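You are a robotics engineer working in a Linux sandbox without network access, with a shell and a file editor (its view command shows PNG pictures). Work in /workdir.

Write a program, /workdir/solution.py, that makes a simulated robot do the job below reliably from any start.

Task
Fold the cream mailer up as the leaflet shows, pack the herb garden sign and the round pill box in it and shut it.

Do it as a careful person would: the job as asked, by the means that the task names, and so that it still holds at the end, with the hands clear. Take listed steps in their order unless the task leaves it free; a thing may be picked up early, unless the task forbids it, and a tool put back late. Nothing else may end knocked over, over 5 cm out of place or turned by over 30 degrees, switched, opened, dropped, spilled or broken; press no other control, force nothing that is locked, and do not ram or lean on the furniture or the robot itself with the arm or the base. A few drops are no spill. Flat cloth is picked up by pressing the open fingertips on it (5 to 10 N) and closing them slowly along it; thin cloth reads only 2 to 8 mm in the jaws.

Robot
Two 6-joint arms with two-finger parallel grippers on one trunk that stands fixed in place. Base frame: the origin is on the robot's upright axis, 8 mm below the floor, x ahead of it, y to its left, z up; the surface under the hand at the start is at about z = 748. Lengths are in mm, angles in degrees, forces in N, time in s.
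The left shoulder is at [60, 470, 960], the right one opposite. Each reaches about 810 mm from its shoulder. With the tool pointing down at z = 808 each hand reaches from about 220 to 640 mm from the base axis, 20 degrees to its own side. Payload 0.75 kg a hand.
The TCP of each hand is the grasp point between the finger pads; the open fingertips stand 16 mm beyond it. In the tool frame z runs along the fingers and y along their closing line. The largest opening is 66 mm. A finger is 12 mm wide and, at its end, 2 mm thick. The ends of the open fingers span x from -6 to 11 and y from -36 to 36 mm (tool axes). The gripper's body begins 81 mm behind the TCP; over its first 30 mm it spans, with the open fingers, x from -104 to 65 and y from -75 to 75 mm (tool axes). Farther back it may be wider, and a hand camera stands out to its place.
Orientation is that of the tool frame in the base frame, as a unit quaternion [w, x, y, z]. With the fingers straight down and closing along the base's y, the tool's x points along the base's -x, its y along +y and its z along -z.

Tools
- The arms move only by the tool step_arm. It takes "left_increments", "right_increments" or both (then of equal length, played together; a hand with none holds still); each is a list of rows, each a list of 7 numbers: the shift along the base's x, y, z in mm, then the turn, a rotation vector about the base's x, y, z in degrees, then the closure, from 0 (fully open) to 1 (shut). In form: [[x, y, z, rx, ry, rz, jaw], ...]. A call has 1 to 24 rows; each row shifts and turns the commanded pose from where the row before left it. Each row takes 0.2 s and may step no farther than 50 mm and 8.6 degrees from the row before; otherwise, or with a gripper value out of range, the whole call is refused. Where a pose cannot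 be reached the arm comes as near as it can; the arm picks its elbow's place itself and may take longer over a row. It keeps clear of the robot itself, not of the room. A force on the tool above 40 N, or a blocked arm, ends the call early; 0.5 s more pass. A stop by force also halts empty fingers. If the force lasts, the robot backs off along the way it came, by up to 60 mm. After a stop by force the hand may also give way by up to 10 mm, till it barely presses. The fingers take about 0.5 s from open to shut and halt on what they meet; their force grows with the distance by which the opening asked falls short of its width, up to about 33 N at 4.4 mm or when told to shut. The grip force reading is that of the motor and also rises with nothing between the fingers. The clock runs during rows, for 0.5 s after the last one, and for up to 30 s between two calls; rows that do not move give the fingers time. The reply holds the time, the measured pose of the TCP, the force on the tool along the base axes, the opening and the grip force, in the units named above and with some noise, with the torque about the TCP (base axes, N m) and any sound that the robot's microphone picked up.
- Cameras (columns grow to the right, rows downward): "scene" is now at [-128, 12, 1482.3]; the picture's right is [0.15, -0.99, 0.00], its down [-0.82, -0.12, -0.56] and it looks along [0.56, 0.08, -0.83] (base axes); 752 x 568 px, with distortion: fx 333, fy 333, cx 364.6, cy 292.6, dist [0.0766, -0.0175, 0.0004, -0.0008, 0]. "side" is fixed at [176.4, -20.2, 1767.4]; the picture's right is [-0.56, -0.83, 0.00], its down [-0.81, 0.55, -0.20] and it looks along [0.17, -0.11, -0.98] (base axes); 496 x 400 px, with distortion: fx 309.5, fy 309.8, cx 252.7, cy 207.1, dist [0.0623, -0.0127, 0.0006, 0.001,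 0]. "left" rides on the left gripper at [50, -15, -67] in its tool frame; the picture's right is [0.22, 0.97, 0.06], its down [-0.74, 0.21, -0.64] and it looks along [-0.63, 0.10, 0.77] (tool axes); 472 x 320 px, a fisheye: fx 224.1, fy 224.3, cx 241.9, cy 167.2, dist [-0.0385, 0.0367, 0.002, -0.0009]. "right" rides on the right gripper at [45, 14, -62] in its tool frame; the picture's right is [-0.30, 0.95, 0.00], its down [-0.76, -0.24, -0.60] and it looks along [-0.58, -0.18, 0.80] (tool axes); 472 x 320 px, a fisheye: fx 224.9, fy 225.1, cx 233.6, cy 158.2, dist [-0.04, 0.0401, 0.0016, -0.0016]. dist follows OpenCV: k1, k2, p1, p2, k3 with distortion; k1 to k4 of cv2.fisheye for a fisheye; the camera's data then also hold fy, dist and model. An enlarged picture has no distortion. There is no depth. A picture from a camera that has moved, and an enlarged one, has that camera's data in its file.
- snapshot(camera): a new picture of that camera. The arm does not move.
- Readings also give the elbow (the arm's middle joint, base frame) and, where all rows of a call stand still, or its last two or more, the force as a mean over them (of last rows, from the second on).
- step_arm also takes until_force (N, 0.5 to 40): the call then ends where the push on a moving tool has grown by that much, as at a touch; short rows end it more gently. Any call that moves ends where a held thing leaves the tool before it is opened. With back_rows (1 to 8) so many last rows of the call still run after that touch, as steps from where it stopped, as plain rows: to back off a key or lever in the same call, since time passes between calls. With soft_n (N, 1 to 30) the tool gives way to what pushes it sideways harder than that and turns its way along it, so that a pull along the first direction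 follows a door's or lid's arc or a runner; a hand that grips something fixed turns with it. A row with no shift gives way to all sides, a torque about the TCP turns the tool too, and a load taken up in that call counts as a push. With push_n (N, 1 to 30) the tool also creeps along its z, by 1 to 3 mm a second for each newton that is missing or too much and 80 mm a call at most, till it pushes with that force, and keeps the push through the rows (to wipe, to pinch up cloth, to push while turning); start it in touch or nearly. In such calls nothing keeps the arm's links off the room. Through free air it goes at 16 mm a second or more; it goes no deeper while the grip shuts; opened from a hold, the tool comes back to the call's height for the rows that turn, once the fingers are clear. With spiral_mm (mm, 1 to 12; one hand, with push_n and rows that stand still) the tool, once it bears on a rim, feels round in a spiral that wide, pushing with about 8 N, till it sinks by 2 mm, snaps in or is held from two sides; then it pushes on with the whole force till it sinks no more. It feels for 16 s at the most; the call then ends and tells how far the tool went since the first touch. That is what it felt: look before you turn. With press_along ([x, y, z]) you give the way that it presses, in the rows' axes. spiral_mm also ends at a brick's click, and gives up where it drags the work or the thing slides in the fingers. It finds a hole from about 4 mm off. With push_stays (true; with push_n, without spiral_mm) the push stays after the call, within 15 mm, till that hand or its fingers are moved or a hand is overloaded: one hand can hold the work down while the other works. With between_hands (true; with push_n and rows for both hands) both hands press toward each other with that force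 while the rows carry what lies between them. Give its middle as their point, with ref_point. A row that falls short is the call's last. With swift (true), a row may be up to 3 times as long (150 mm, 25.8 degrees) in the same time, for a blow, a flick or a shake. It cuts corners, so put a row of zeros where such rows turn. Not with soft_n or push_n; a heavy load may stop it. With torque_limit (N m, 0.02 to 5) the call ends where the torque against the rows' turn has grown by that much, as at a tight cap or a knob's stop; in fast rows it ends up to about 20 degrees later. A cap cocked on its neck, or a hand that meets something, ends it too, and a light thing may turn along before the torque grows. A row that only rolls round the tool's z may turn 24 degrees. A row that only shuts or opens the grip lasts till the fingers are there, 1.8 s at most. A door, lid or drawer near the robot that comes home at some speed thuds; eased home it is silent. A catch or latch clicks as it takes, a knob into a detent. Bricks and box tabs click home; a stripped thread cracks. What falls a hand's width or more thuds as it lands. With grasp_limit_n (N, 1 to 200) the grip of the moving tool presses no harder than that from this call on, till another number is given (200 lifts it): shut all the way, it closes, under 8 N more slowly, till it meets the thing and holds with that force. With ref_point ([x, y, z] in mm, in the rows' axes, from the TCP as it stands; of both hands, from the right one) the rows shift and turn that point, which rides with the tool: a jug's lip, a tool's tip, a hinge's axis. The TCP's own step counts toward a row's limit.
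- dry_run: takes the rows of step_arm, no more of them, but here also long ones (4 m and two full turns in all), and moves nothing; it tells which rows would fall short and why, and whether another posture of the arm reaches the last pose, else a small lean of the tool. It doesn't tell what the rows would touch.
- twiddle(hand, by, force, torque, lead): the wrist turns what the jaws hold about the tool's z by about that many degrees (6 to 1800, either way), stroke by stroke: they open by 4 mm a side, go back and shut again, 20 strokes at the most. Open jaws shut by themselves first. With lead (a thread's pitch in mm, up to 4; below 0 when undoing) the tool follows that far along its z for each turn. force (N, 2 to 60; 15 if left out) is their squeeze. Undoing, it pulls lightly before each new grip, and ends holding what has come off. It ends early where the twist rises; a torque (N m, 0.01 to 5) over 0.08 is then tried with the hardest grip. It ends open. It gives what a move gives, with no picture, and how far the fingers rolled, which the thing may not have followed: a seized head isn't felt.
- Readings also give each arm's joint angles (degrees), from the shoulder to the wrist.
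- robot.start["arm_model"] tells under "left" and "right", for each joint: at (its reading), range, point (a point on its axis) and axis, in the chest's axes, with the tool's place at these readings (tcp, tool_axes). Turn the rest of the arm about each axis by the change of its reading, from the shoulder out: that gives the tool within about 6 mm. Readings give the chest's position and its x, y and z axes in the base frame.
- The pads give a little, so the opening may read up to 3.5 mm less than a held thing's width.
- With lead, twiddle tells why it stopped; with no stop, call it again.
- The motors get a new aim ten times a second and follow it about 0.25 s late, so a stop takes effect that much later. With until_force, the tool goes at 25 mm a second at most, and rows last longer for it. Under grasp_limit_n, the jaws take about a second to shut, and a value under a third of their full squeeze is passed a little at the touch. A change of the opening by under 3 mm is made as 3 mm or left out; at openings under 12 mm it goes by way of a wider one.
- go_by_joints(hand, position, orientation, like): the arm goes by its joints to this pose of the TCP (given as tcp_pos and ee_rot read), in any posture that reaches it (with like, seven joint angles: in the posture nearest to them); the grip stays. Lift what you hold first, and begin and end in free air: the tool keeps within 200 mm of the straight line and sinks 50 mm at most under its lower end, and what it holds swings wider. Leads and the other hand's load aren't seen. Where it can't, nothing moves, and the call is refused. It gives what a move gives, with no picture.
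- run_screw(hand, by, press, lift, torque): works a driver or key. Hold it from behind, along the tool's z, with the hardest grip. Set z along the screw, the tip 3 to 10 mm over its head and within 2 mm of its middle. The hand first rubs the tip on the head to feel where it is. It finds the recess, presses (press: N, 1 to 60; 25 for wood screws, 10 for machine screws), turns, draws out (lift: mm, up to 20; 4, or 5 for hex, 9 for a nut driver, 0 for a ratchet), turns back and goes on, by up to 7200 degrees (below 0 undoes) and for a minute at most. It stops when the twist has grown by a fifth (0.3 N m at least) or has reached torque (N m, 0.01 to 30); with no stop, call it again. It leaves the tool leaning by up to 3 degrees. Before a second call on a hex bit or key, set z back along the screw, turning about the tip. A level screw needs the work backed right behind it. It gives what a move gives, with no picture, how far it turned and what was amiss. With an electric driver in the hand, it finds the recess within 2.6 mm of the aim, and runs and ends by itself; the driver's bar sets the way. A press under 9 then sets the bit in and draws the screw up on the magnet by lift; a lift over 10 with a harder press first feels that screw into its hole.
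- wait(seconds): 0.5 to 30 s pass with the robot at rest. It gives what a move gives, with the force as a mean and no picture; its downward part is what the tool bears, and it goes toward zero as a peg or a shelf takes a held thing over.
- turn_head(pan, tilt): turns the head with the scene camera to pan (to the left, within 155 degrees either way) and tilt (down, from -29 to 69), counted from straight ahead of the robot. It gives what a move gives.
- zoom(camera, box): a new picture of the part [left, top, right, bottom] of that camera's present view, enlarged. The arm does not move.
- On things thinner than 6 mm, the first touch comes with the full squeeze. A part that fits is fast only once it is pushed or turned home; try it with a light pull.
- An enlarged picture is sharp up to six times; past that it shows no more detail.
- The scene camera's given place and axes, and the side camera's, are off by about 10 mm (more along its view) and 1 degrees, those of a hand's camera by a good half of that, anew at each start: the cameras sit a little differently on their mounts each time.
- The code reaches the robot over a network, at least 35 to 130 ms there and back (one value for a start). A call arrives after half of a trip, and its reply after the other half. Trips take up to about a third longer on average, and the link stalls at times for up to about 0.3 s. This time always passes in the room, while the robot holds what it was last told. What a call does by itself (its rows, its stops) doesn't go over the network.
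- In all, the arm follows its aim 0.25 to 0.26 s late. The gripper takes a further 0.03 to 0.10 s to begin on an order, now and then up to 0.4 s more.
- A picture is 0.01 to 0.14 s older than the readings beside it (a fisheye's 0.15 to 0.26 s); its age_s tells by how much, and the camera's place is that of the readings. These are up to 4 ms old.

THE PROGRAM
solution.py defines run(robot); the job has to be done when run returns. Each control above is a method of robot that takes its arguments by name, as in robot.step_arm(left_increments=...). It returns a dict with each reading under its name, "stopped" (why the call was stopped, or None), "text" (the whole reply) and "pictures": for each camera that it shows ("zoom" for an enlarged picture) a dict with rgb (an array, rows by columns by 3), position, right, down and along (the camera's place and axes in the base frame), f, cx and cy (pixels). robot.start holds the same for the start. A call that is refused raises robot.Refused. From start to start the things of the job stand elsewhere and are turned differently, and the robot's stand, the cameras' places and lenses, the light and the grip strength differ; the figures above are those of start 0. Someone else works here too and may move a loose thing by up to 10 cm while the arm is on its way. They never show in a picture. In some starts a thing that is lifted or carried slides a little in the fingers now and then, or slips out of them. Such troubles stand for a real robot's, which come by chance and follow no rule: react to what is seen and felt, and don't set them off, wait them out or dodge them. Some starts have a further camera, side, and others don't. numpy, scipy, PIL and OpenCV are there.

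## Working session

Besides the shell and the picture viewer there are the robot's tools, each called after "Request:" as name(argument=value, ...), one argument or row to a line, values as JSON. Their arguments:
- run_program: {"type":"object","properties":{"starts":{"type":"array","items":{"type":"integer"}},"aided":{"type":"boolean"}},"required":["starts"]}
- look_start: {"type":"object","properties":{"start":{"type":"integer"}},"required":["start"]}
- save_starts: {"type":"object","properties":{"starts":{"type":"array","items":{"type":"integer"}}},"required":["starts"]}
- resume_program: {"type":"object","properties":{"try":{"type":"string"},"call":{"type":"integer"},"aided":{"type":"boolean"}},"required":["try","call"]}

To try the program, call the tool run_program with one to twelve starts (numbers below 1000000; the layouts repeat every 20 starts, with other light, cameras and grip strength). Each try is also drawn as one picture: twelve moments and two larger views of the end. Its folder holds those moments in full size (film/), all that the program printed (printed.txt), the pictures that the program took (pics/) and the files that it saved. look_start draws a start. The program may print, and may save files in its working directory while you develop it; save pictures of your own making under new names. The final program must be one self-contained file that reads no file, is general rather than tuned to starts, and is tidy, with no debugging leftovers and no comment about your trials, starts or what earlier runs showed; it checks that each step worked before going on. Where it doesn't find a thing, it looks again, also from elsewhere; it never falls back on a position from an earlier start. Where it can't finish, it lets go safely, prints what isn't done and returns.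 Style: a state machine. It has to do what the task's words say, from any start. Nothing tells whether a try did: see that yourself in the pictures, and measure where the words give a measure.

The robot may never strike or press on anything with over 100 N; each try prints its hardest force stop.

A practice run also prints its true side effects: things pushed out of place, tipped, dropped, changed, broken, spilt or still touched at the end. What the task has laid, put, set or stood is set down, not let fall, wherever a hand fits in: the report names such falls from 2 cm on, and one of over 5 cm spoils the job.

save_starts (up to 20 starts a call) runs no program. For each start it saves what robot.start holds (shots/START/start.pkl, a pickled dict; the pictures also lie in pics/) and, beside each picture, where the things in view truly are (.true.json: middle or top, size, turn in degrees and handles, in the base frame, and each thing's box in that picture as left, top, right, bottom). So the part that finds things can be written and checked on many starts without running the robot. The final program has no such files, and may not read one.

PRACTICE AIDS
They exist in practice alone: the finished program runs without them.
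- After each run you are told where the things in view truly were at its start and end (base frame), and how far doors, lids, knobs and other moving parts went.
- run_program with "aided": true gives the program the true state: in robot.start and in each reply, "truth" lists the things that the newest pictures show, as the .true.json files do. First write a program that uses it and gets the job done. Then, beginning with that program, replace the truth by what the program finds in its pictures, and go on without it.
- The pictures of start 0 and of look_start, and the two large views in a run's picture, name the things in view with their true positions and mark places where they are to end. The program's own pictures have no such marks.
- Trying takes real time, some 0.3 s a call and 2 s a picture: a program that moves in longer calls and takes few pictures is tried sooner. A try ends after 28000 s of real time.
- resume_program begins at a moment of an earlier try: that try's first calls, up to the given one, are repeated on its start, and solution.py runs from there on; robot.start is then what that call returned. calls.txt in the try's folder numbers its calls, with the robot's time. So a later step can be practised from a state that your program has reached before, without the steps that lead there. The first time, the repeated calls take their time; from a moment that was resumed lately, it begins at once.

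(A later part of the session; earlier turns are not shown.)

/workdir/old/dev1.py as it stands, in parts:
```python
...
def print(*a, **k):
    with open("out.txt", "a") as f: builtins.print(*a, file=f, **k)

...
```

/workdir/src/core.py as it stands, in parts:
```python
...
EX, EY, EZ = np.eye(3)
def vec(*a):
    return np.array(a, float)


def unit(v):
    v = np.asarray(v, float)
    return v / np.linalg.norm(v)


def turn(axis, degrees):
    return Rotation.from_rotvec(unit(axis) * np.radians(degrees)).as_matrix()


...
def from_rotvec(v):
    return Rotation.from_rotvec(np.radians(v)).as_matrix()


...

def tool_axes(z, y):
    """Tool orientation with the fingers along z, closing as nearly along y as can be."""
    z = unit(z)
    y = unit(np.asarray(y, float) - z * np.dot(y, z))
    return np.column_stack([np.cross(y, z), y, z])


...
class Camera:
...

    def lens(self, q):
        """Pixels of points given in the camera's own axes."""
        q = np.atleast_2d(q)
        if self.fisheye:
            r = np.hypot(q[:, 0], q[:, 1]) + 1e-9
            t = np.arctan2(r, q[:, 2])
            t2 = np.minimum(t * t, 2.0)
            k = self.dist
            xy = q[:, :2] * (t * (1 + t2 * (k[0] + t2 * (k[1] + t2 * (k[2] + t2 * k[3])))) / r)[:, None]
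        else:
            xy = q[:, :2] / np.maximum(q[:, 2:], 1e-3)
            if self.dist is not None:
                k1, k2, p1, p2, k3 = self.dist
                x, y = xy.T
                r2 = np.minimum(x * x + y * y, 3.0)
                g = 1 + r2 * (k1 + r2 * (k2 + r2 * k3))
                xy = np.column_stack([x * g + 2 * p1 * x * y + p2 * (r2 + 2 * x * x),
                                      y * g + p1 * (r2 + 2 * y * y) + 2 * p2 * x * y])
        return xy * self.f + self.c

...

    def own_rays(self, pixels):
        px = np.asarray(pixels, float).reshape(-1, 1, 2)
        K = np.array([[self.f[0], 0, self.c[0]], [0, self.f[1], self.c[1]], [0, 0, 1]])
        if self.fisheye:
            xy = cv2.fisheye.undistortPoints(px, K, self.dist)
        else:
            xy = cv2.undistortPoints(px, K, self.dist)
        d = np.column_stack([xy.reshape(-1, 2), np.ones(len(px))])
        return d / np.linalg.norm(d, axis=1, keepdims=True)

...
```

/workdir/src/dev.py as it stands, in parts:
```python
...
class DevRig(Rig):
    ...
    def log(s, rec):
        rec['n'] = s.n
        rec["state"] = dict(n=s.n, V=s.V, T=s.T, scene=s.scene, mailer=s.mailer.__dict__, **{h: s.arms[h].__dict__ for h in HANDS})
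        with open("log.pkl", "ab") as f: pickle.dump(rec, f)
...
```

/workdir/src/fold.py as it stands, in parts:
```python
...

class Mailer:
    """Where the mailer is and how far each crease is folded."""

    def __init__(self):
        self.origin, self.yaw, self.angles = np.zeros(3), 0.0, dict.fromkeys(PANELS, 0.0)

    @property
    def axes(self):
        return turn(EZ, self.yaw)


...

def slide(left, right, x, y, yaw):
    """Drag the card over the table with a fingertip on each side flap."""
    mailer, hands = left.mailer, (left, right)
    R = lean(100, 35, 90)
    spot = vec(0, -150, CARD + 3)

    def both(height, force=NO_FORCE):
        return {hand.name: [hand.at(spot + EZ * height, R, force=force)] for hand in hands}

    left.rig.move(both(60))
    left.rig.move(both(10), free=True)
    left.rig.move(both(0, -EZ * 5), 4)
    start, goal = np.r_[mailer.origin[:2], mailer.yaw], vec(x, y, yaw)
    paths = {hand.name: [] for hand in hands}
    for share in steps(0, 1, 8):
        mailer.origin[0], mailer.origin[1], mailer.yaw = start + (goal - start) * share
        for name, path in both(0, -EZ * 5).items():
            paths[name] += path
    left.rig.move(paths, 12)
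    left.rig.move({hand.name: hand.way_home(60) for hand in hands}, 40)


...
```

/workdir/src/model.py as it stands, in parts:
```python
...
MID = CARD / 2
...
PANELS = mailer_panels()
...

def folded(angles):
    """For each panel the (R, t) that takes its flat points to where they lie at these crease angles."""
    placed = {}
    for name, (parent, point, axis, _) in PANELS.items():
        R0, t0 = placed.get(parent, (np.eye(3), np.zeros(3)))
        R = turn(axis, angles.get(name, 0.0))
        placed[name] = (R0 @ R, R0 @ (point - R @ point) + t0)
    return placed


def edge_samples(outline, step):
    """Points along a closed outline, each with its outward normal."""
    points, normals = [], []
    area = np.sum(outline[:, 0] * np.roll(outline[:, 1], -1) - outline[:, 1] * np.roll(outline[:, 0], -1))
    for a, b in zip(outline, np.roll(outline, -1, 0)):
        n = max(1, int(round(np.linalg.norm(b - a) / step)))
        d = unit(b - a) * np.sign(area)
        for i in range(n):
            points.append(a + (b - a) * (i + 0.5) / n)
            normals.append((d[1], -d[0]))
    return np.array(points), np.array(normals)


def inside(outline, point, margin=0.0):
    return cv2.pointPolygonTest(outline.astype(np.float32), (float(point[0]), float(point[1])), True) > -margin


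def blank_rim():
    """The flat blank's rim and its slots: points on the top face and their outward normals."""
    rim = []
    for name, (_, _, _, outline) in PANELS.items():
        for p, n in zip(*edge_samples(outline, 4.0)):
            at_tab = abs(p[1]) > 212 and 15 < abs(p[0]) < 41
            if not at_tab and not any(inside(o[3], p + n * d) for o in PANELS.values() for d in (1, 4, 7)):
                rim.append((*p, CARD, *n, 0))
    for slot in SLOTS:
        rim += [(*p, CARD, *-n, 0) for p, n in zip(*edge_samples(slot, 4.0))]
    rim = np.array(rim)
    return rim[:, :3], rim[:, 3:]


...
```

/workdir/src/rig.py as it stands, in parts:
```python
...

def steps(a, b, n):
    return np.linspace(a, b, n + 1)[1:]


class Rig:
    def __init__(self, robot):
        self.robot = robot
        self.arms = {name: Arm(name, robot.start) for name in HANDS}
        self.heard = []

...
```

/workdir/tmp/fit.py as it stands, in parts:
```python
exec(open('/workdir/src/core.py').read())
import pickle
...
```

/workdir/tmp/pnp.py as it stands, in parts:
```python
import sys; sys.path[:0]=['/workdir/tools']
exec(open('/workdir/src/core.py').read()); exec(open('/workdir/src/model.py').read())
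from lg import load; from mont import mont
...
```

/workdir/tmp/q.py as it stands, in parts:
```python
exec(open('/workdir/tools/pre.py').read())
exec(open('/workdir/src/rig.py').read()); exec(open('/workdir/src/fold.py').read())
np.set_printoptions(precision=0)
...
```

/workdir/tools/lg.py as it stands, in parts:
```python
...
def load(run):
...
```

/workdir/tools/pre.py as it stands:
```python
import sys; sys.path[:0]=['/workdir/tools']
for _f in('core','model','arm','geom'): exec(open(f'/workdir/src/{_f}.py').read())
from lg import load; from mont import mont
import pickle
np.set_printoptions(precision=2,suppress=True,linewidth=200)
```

View /workdir/tmp/m.png

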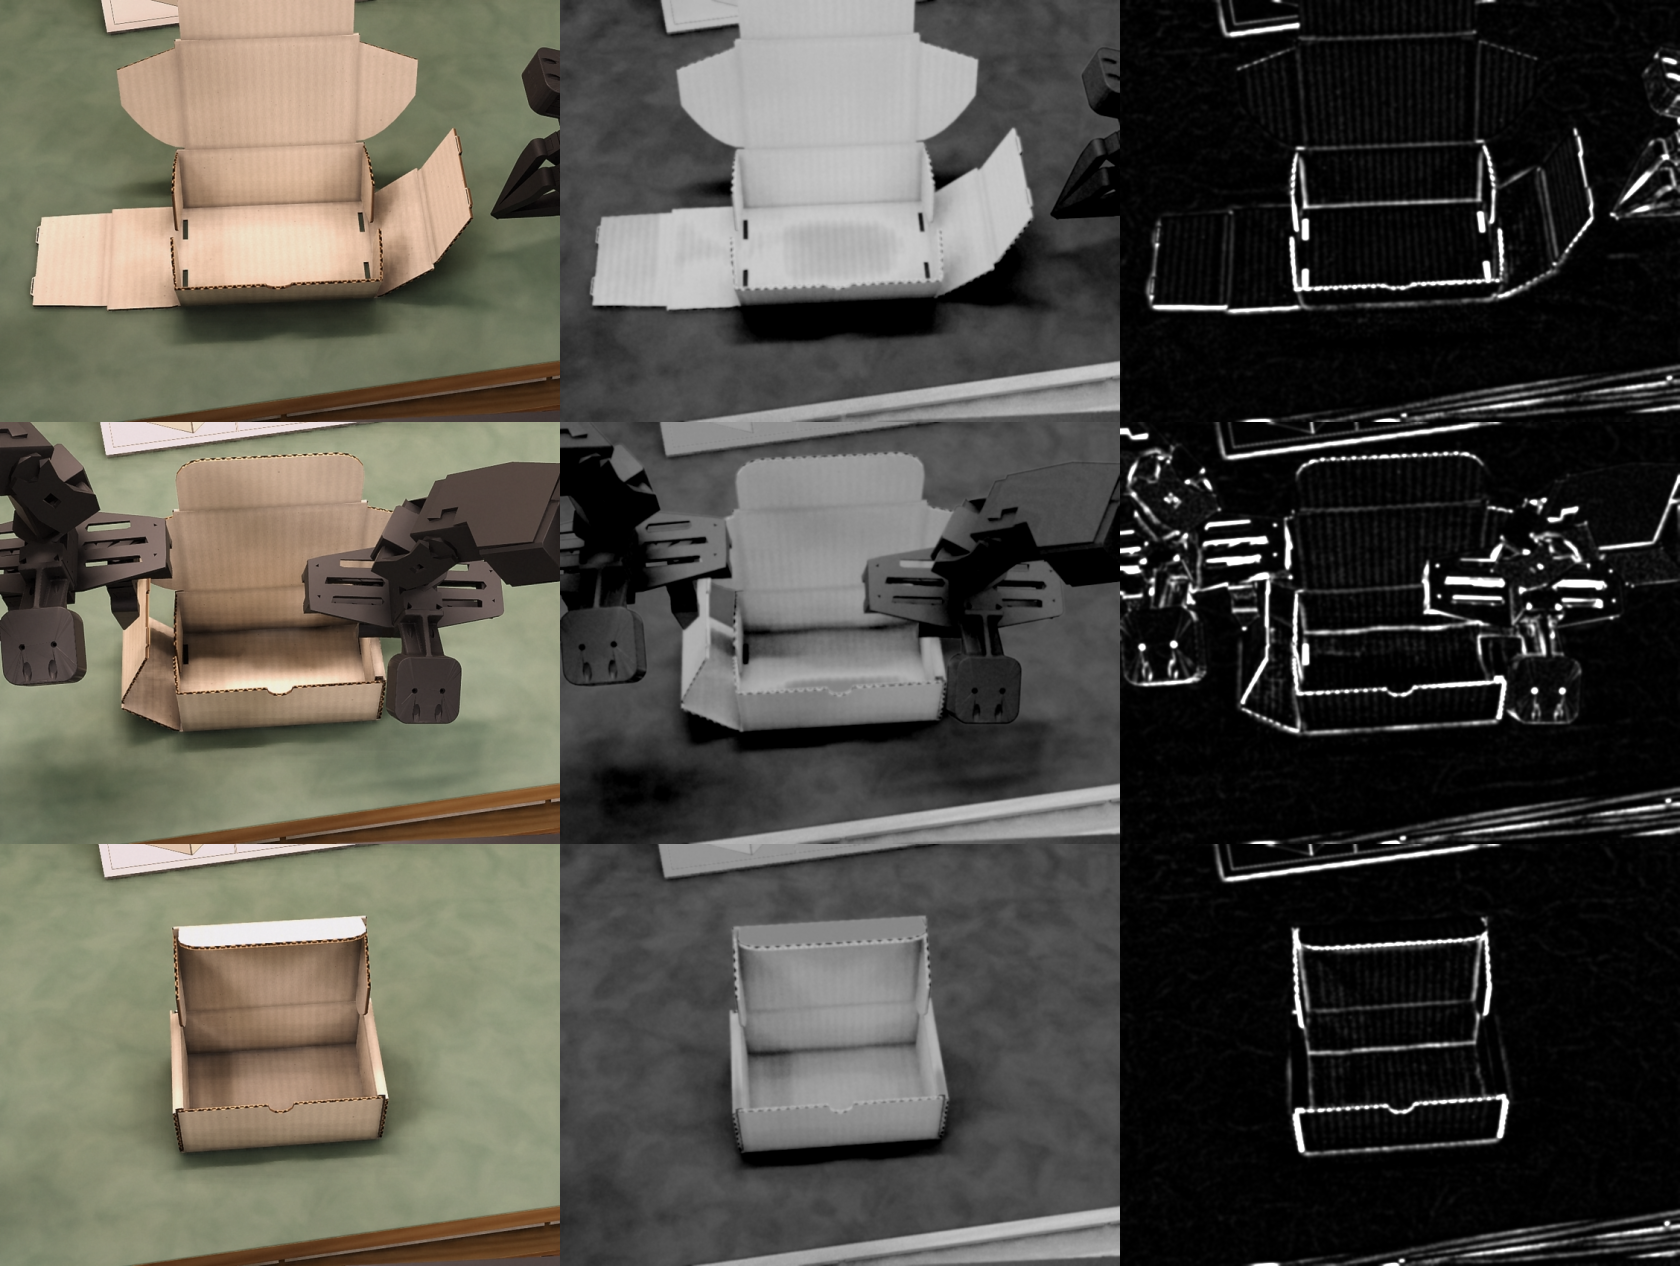

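```bash
cd /workdir && python3 - <<'E'
s=open('src/core.py').read()
s=s.replace("    return Rotation.from_rotvec(unit(axis) * np.radians(degrees)).as_matrix()","    return from_rotvec(unit(axis) * degrees)")
s=s.replace("    return Rotation.from_rotvec(np.radians(v)).as_matrix()","    return cv2.Rodrigues(np.radians(np.asarray(v, float)))[0]")
s=s.replace('''def tool_axes(z, y):''','''def steps(a, b, n):
    return np.linspace(a, b, n + 1)[1:]


def wrap(degrees, period=360):
    return (degrees + period / 2) % period - period / 2


def tool_axes(z, y):''')
open('src/core.py','w').write(s)
s=open('src/rig.py').read()
s=s.replace('''def steps(a, b, n):
    return np.linspace(a, b, n + 1)[1:]


''','')
open('src/rig.py','w').write(s)
s=open('src/fold.py').read()
a=s.index("class Mailer:"); b=s.index("def slide(")
open('src/fold.py','w').write(s[:a]+s[b:])
s=open('src/model.py').read()
a=s.index("SLOTS = ")
s=s[:a]+'''

def folded(angles):
    """For each panel the (R, t) that takes its flat points to where they lie at these crease angles."""
    placed = {}
    for name, (parent, point, axis, _) in PANELS.items():
        R0, t0 = placed.get(parent, (np.eye(3), np.zeros(3)))
        R = turn(axis, angles.get(name, 0.0))
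        placed[name] = (R0 @ R, R0 @ (point - R @ point) + t0)
    return placed


def on_panel(name, x, y, z=0.0, **angles):
    """Where a point of the flat blank lies when the creases stand at these angles."""
    R, t = folded({key.replace("_", " "): a for key, a in angles.items()})[name]
    return R @ vec(x, y, z) + t


def hanging_on(creases):
    """The panels that move with these creases."""
    moved = set(creases)
    for name, (parent, *_) in PANELS.items():
        if parent in moved:
            moved.add(name)
    return moved


def edge_samples(outline, step):
    """Points along a closed outline, each with its outward normal."""
    samples = []
    sense = np.sign(cv2.contourArea(outline.astype(np.float32), True))
    for a, b in zip(outline, np.roll(outline, -1, 0)):
        n = max(1, int(round(np.linalg.norm(b - a) / step)))
        dx, dy = unit(b - a) * sense
        samples += [(*(a + (b - a) * (i + 0.5) / n), MID, dy, -dx, 0) for i in range(n)]
    return np.array(samples)


def panel_chart():
    chart = np.full((1200, 1200), -1, np.int16)
    for index, (*_, outline) in enumerate(PANELS.values()):
        cv2.fillPoly(chart, [np.int32(np.round(outline * 2 + 600))], index)
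    return chart


CHART = panel_chart()


def panel_at(points):
    """The number of the panel at these points of the flat blank, or -1."""
    cells = np.clip(points[..., :2] * 2 + 600.5, 0, 1199).astype(int)
    return CHART[cells[..., 1], cells[..., 0]]


def panel_edges():
    samples = np.vstack([np.insert(edge_samples(outline, 5.0), 6, index, 1)
                         for index, (*_, outline) in enumerate(PANELS.values())])
    at_tab = (abs(samples[:, 1]) > 212) & (abs(abs(samples[:, 0]) - 28) < 13)
    points, normals, panels = samples[~at_tab, :3], samples[~at_tab, 3:6], samples[~at_tab, 6].astype(int)
    return points, normals, panels, panel_at(points + normals * 1.2) < 0


EDGE_POINTS, EDGE_NORMALS, EDGE_PANELS, EDGE_IS_CUT = panel_edges()
Edges = namedtuple("Edges", "flat panels points outward is_cut weights")


class Mailer:
    """Where the mailer is and how far each crease is folded."""

    def __init__(self, origin, yaw=0.0):
        self.origin, self.yaw, self.angles = np.array(origin, float), yaw, dict.fromkeys(PANELS, 0.0)

    @property
    def axes(self):
        return turn(EZ, self.yaw)

    def to_room(self, points):
        return self.origin + np.asarray(points, float) @ self.axes.T

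    def to_own(self, points):
        return (points - self.origin) @ self.axes

    def corners(self):
        return [self.to_room(np.insert(PANELS[name][3], 2, MID, 1) @ R.T + t) for name, (R, t) in folded(self.angles).items()]


def frames(angles):
    placed = folded(angles).values()
    return np.array([R for R, _ in placed]), np.array([t for _, t in placed])


def seen_edges(angles, eye, ignored=(), absent=()):
    """The edges that show from `eye`: those against the table, and cut edges that face it."""
    R, t = frames(angles)
    present = np.array([index for index, name in enumerate(PANELS) if name not in absent])

    def first_hit(targets):
        start = np.einsum("kij,ki->kj", R[present], eye - t[present])[:, None]
        rays = (targets - eye) @ R[present]
        share = (MID - start[..., 2]) / (rays[..., 2] + 1e-9)
        hit = panel_at(start + rays * share[..., None]) == present[:, None]
        return np.where(hit, share, np.inf).min(0)

    own = np.isin(EDGE_PANELS, [index for index, name in enumerate(PANELS) if name not in ignored and name not in absent])
    flat, panels = EDGE_POINTS[own], EDGE_PANELS[own]
    points = np.einsum("nij,nj->ni", R[panels], flat) + t[panels]
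    normals, faces = np.einsum("nij,nj->ni", R[panels], EDGE_NORMALS[own]), R[panels, :, 2]
    distance = np.linalg.norm(eye - points, axis=1)
    view = (eye - points) / distance[:, None]
    facing, open_to = (normals * view).sum(1), (faces * view).sum(1)
    weights = np.hypot(facing, open_to) + 1e-6
    outward = (normals * abs(open_to)[:, None] - faces * (np.sign(open_to) * facing)[:, None]) / weights[:, None]
    side = MID * np.clip((faces * outward).sum(1) * 20, -1, 1)[:, None]
    border = points + faces * side
    rim = np.isinf(first_hit(border + outward * 2.2))
    rim[rim] = np.isinf(first_hit(border[rim] + outward[rim] * 6))
    cut = EDGE_IS_CUT[own] & (facing > 0.4)
    cut[cut] = np.minimum(first_hit(points[cut] + normals[cut]), first_hit(points[cut] + outward[cut] * 0.5)) > 1 - 4 / distance[cut]
    return Edges(np.vstack([(flat + EZ * side)[rim], flat[cut]]), np.r_[panels[rim], panels[cut]],
                 np.vstack([border[rim], points[cut]]), np.vstack([outward[rim], outward[cut]]),
                 np.arange(rim.sum() + cut.sum()) >= rim.sum(), np.r_[weights[rim], weights[cut]])
'''
open('src/model.py','w').write(s)
s=open('src/core.py').read()
open('src/core.py','w').write("from collections import namedtuple\n\n"+s)
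E
cat > src/vision.py <<'E'


# ----------------------------------------------------------------------------
# Seeing. A model's edges are projected into a picture and moved till they lie
# on the picture's edges.
# ----------------------------------------------------------------------------


def blur(layer, sigma):
    return cv2.GaussianBlur(layer, (0, 0), max(sigma, 0.3))


def disc(diameter):
    return cv2.getStructuringElement(cv2.MORPH_ELLIPSE, (int(diameter) | 1,) * 2)


class Picture(Camera):
    """The layer `warm` is high on card and low on the table and the robot."""

    def __init__(self, pic):
        super().__init__(pic)
        self.red, self.green, self.blue = cv2.split(np.log(blur(self.rgb.astype(np.float32), 0.7) + 10))
        self.warm = (self.red - 0.75 * self.green) / 0.15
        self.blurred = {}

    def scale(self, point):
        """Pixels to a millimetre."""
        return self.f[0] / np.linalg.norm(point - self.p)

    def shows(self, pixels):
        height, width = self.warm.shape
        return (pixels[..., 0] > 2) & (pixels[..., 0] < width - 3) & (pixels[..., 1] > 2) & (pixels[..., 1] < height - 3)

    def sample(self, layer, pixels):
        grid = np.clip(pixels, -9, 9999).astype(np.float32).reshape(-1, *pixels.shape[-2:])
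        return cv2.remap(layer, grid, None, cv2.INTER_LINEAR, borderMode=cv2.BORDER_REPLICATE).reshape(pixels.shape[:-1])

    def layers(self, scale, slack):
        """`warm` and the dark lines of the card's cut edges, both spread by `slack` mm."""
        if slack not in self.blurred:
            cut = blur(cv2.morphologyEx(self.blue, cv2.MORPH_BLACKHAT, disc(6 * scale + 2)), scale) / 0.3
            self.blurred[slack] = (blur(self.warm, slack * scale / 2),
                                   blur(cv2.dilate(cut, disc(slack * scale)), slack * scale / 2))
        return self.blurred[slack]

    def support(self, edges, points, outward, slack):
        """How well edges at these points agree with the picture, to within `slack` mm."""
        warm, cut = self.layers(self.scale(points.reshape(-1, 3).mean(0)), slack)
        inner, outer = self.project(points - outward * slack), self.project(points + outward * slack)
        strength = np.where(edges.is_cut, self.sample(cut, (inner + outer) / 2), self.sample(warm, inner) - self.sample(warm, outer))
        return ((np.tanh(np.maximum(strength, -0.3)) - 0.4) * edges.weights * self.shows(outer)).sum(-1)

    def edge_offsets(self, layers, is_line, pixels, normals, reach):
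        """How far along its normal each point has a step down in the first layer, or a line in the second."""
        offsets = np.arange(-np.ceil(reach) - 2, np.ceil(reach) + 2.1, 0.5)
        along = pixels[:, None] + normals[:, None] * offsets[:, None]
        level, line = (self.sample(layer, along) for layer in layers)
        strength = np.where(is_line[:, None], line[:, 3:-3], level[:, :-6] - level[:, 6:])
        offsets = offsets[3:-3]
        best = 1 + np.argmax((strength * (1 - 0.3 * (offsets / offsets[-1]) ** 2))[:, 1:-1], 1)
        a, b, c = (strength[np.arange(len(best)), best + i] for i in (-1, 0, 1))
        found = (b > 0.4) & (b >= np.maximum(a, c) * 0.97) & self.shows(pixels)
        return found, offsets[best] + 0.25 * np.clip((a - c) / np.minimum(a - 2 * b + c, -1e-6), -2, 2)

    def fit(self, layers, is_line, pixels_of, normals, spread, reaches):
        """The parameters (each within about its `spread` of zero) that put a model's edge pixels on the picture's edges."""
        normals = normals / (np.linalg.norm(normals, axis=1, keepdims=True) + 1e-9)
        x, prior = np.zeros(len(spread) + 1), 1 / np.r_[spread, 0.3] ** 2
        for reach in reaches:
            pixels = pixels_of(x[:-1])
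            found, offsets = self.edge_offsets(layers, is_line, pixels + normals * (x[-1] * ~is_line)[:, None], normals, reach)
            J = np.column_stack([((pixels_of(x[:-1] + nudge) - pixels) * normals).sum(1) * 10
                                 for nudge in np.eye(len(spread)) / 10] + [~is_line])
            step = np.zeros_like(x)
            for width in np.geomspace(reach / 2, max(0.4, reach / 8), 6):
                weights = found / (1 + ((offsets - J @ step) / width) ** 2) ** 2 / (3 * width) ** 2
                step = np.linalg.solve(J.T @ (J * weights[:, None]) + np.diag(prior), J.T @ (weights * offsets) - prior * x)
            x += step
        return x[:-1], found & (abs(offsets - J @ step) < 1.2), self.shows(pixels)


def thinned(edges, count):
    return Edges(*(part[::max(1, len(part) // count)] for part in edges))


def search_mailer(picture, mailer, span, turns, slack, ignored=()):
    """Try the mailer at all places within `span` mm and `turns` degrees, and put it at the best."""
    edges = thinned(seen_edges(mailer.angles, mailer.to_own(picture.p), ignored), 110)
    way = np.arange(-span, span + 0.1, slack)
    shifts = np.array([(x, y, 0) for x in way for y in way])
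    yaws = mailer.yaw + np.linspace(-turns, turns, 2 * int(turns / slack * 2.5) + 1)
    scores = np.array([picture.support(edges, mailer.origin + edges.points @ turn(EZ, -yaw) + shifts[:, None],
                                       edges.outward @ turn(EZ, -yaw), slack) for yaw in yaws])
    i, j = np.unravel_index(np.argmax(scores), scores.shape)
    mailer.origin, mailer.yaw = mailer.origin + shifts[j], wrap(yaws[i])


def search_crease(picture, mailer, name, absent=()):
    eye = mailer.to_own(picture.p)

    def score(angle):
        edges = seen_edges({**mailer.angles, name: angle}, eye, absent=absent)
        return picture.support(edges, mailer.to_room(edges.points), edges.outward @ mailer.axes.T, 3)

    step = 1.5 if name in ("back", "lid") else 3
    mailer.angles[name] = max(np.arange(0, 94 if PANELS[name][0] == "floor" or name == "lid" else 121, step), key=score)


def fit_mailer(picture, mailer, creases=(), ignored=()):
    """Refine the mailer's place and these creases. Tells which share of its edges is found."""
    scale = picture.scale(mailer.origin)
    edges = seen_edges(mailer.angles, mailer.to_own(picture.p), ignored)

    def changed(x):
        angles = {**mailer.angles, **{name: mailer.angles[name] + a for name, a in zip(creases, x[3:])}}
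        return mailer.origin + (x[0], x[1], 0), mailer.yaw + x[2], angles

    def pixels_of(x):
        origin, yaw, angles = changed(x)
        R, t = frames(angles)
        return picture.project(origin + (np.einsum("nij,nj->ni", R[edges.panels], edges.flat) + t[edges.panels]) @ turn(EZ, -yaw))

    normals = picture.project(mailer.to_room(edges.points + edges.outward)) - picture.project(mailer.to_room(edges.points))
    x, found, shown = picture.fit(picture.layers(scale, 0), edges.is_cut, pixels_of, normals,
                                  [10, 10, 5] + [3] * len(creases), np.maximum(2, vec(7, 4, 2.5, 1.5) * scale))
    mailer.origin, mailer.yaw, mailer.angles = changed(x)
    return found.sum() / max(shown.sum(), len(shown) / 2)


def fit_camera(picture, mailer, turns=0):
    """Correct the camera's place by what it sees of the flat blank. Tells how many edge points were found."""
    edges = seen_edges(mailer.angles, mailer.to_own(picture.p))
    edges = Edges(*(part[~edges.is_cut] for part in edges))
    points, outward = mailer.to_room(edges.points), edges.outward @ mailer.axes.T

    def score(R):
        picture.R = R
        return picture.support(edges, points, outward, 8)

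    way = np.arange(-turns, turns + 0.1, 1.5)
    picture.R = max([picture.R @ from_rotvec((a, b, 0)) for a in way for b in way], key=score)

    def pixels_of(x):
        return picture.lens((points - picture.p - x[:3]) @ from_rotvec(x[3:]) @ picture.R)

    x, found, _ = picture.fit((picture.warm, picture.warm), edges.is_cut, pixels_of,
                              picture.project(points + outward) - picture.project(points),
                              [20, 20, 20, 4, 4, 4], (20, 14, 9, 5, 3, 2))
    picture.p, picture.R = picture.p + x[:3], from_rotvec(x[3:]) @ picture.R
    return found.sum()
E
python3 - <<'E'
s=open('/workdir/src/core.py').read()
a=s.index("    def lens(self, q):"); b=s.index("    def own_rays")
s=s[:a]+'''    def lens(self, q):
        """Pixels of points given in the camera's own axes."""
        if self.fisheye:
            r = np.hypot(q[..., :1], q[..., 1:2]) + 1e-9
            t = np.arctan2(r, q[..., 2:])
            xy = q[..., :2] * t * np.polyval([*self.dist[::-1], 1], np.minimum(t * t, 2.0)) / r
        else:
            xy = q[..., :2] / np.maximum(q[..., 2:], 1e-3)
            if self.dist is not None:
                k1, k2, p1, p2, k3 = self.dist
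                r2 = np.minimum((xy * xy).sum(-1, keepdims=True), 3.0)
                xy = xy * (np.polyval([k3, k2, k1, 1], r2) + 2 * xy @ vec(p2, p1)[:, None]) + r2 * vec(p2, p1)
        return xy * self.f + self.c

    def project(self, points):
        return self.lens((points - self.p) @ self.R)
'''
open('/workdir/src/core.py','w').write(s)
E
sed -i "s/for _f in('core','model','arm','geom')/for _f in('core','model','vision','arm','rig','geom')/" tools/pre.py
cat >> tools/pre.py <<'E'
import json,glob,time
def start_truth(s):
    T={}
    for f in sorted(glob.glob(f'/workdir/shots/{s}/pics/*.true.json')):
        j=json.load(open(f))
        for t in (j['things'] if 'things' in j else list(j.values())[0]): T[t['name']]=t
    return T
def draw(pic,m,text=''):
    im=np.ascontiguousarray(pic.rgb[:,:,::-1]); e=seen_edges(m.angles,m.to_own(pic.p))
    for (u,v),c in zip(pic.project(m.to_room(e.points)),e.is_cut):
        if abs(u)<9999 and abs(v)<9999: cv2.circle(im,(int(u*16),int(v*16)),20,(255,255,0) if c else (0,0,255),-1,cv2.LINE_AA,4)
    cv2.putText(im,text,(4,22),0,0.7,(0,255,255),2); return im
E
cat > tmp/t1.py <<'E'
exec(open('/workdir/tools/pre.py').read())
for d in sorted(glob.glob('/workdir/shots/*'),key=lambda d:int(d.split('/')[-1])):
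    s=int(d.split('/')[-1]); st=pickle.load(open(d+'/start.pkl','rb')); T=start_truth(s)['cream mailer']
    t0=time.time(); pic=Picture(st['pictures']['scene']); m=Mailer((340,0,742))
    search_mailer(pic,m,240,180,12); search_mailer(pic,m,16,6,4); q=fit_mailer(pic,m)
    print(s,m.origin-T['centre'],round(m.yaw-T['yaw']-90,1),round(q,2),round(time.time()-t0,1),end=' | ' if s%2==0 else '\n')
E
python3 tmp/t1.py
```

```text
0 [-8.67 16.72 -7.  ] -0.1 0.72 3.6 | 1 [12.18 10.98 -5.  ] 0.6 0.42 3.4
2 [-1.94 11.81  4.  ] -1.1 0.62 3.3 | 3 [ 2.2   8.77 -2.  ] -0.0 0.52 3.3
4 [-2.85 16.69 -4.  ] 1.4 0.49 3.3 | 5 [-14.84 -10.29   0.  ] 0.5 0.46 3.2
6 [12.12  3.21 -5.  ] -0.2 0.47 3.0 | 7 [-9.83  6.21  3.  ] -0.5 0.6 2.7
8 [-12.55 -25.03   2.  ] -1.3 0.71 2.8 | 9 [11.91 -0.67 -9.  ] -0.4 0.65 2.8
10 [-12.29  17.97   7.  ] -0.8 0.31 2.8 | 11 [24.08 20.51 -8.  ] 0.2 0.64 2.9
12 [-7.61 -7.56  7.  ] -0.7 0.56 2.8 | 13 [-8.06  6.63  9.  ] -0.4 0.69 2.8
14 [-2.76  4.71  8.  ] 1.1 0.7 2.8 | 15 [13.97 11.55  5.  ] 0.6 0.62 2.7
16 [-2.46 12.18 -8.  ] 1.3 0.74 2.9 | 17 [-1.16 -9.11 -4.  ] -0.1 0.36 2.9
18 [-30.95  23.92   7.  ] -0.4 0.43 2.9 | 19 [13.15  8.66 10.  ] -0.1 0.53 2.7
21 [ 3.36  0.94 -5.  ] 0.2 0.64 2.8
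23 [ 0.13 -1.68 -2.  ] -0.0 0.71 3.1
26 [ 5.15  8.05 -5.  ] -0.4 0.44 3.1 | 27 [-9.94 -3.49  3.  ] 1.7 0.51 2.8
29 [20.2  -3.12 -9.  ] -1.2 0.54 2.9
31 [26.92 -2.37 -8.  ] 0.2 0.23 3.0
33 [3.74 0.13 9.  ] 0.1 0.52 3.0
34 [-3.27 -3.2   8.  ] 0.0 0.83 3.2 | 38 [-6.47  9.5   7.  ] 1.1 0.59 3.0 | 46 [ 0.38  3.87 -5.  ] -0.3 0.76 3.0 | 58 [ 2.44 -6.92  7.  ] -0.1 0.72 2.8 | 1006 [ 1.28 -3.69 -5.  ] -0.0 0.72 2.8 | 
```

```bash
cd /workdir && ls && wc -l src/* exp/seq.py tools/*
```

```text
__pycache__
exp
old
pics
runs
shots
solution.py
src
start0
tmp
tools
  103 src/arm.py
  110 src/core.py
   90 src/dev.py
  354 src/fold.py
   66 src/geom.py
  162 src/model.py
  110 src/rig.py
  150 src/vision.py
   38 exp/seq.py
    9 tools/lg.py
   10 tools/lst.py
   11 tools/mk.py
   14 tools/mont.py
   17 tools/pre.py
   19 tools/pv.py
   12 tools/show.py
   11 tools/tr.py
    3 tools/v.sh
 1289 total
```

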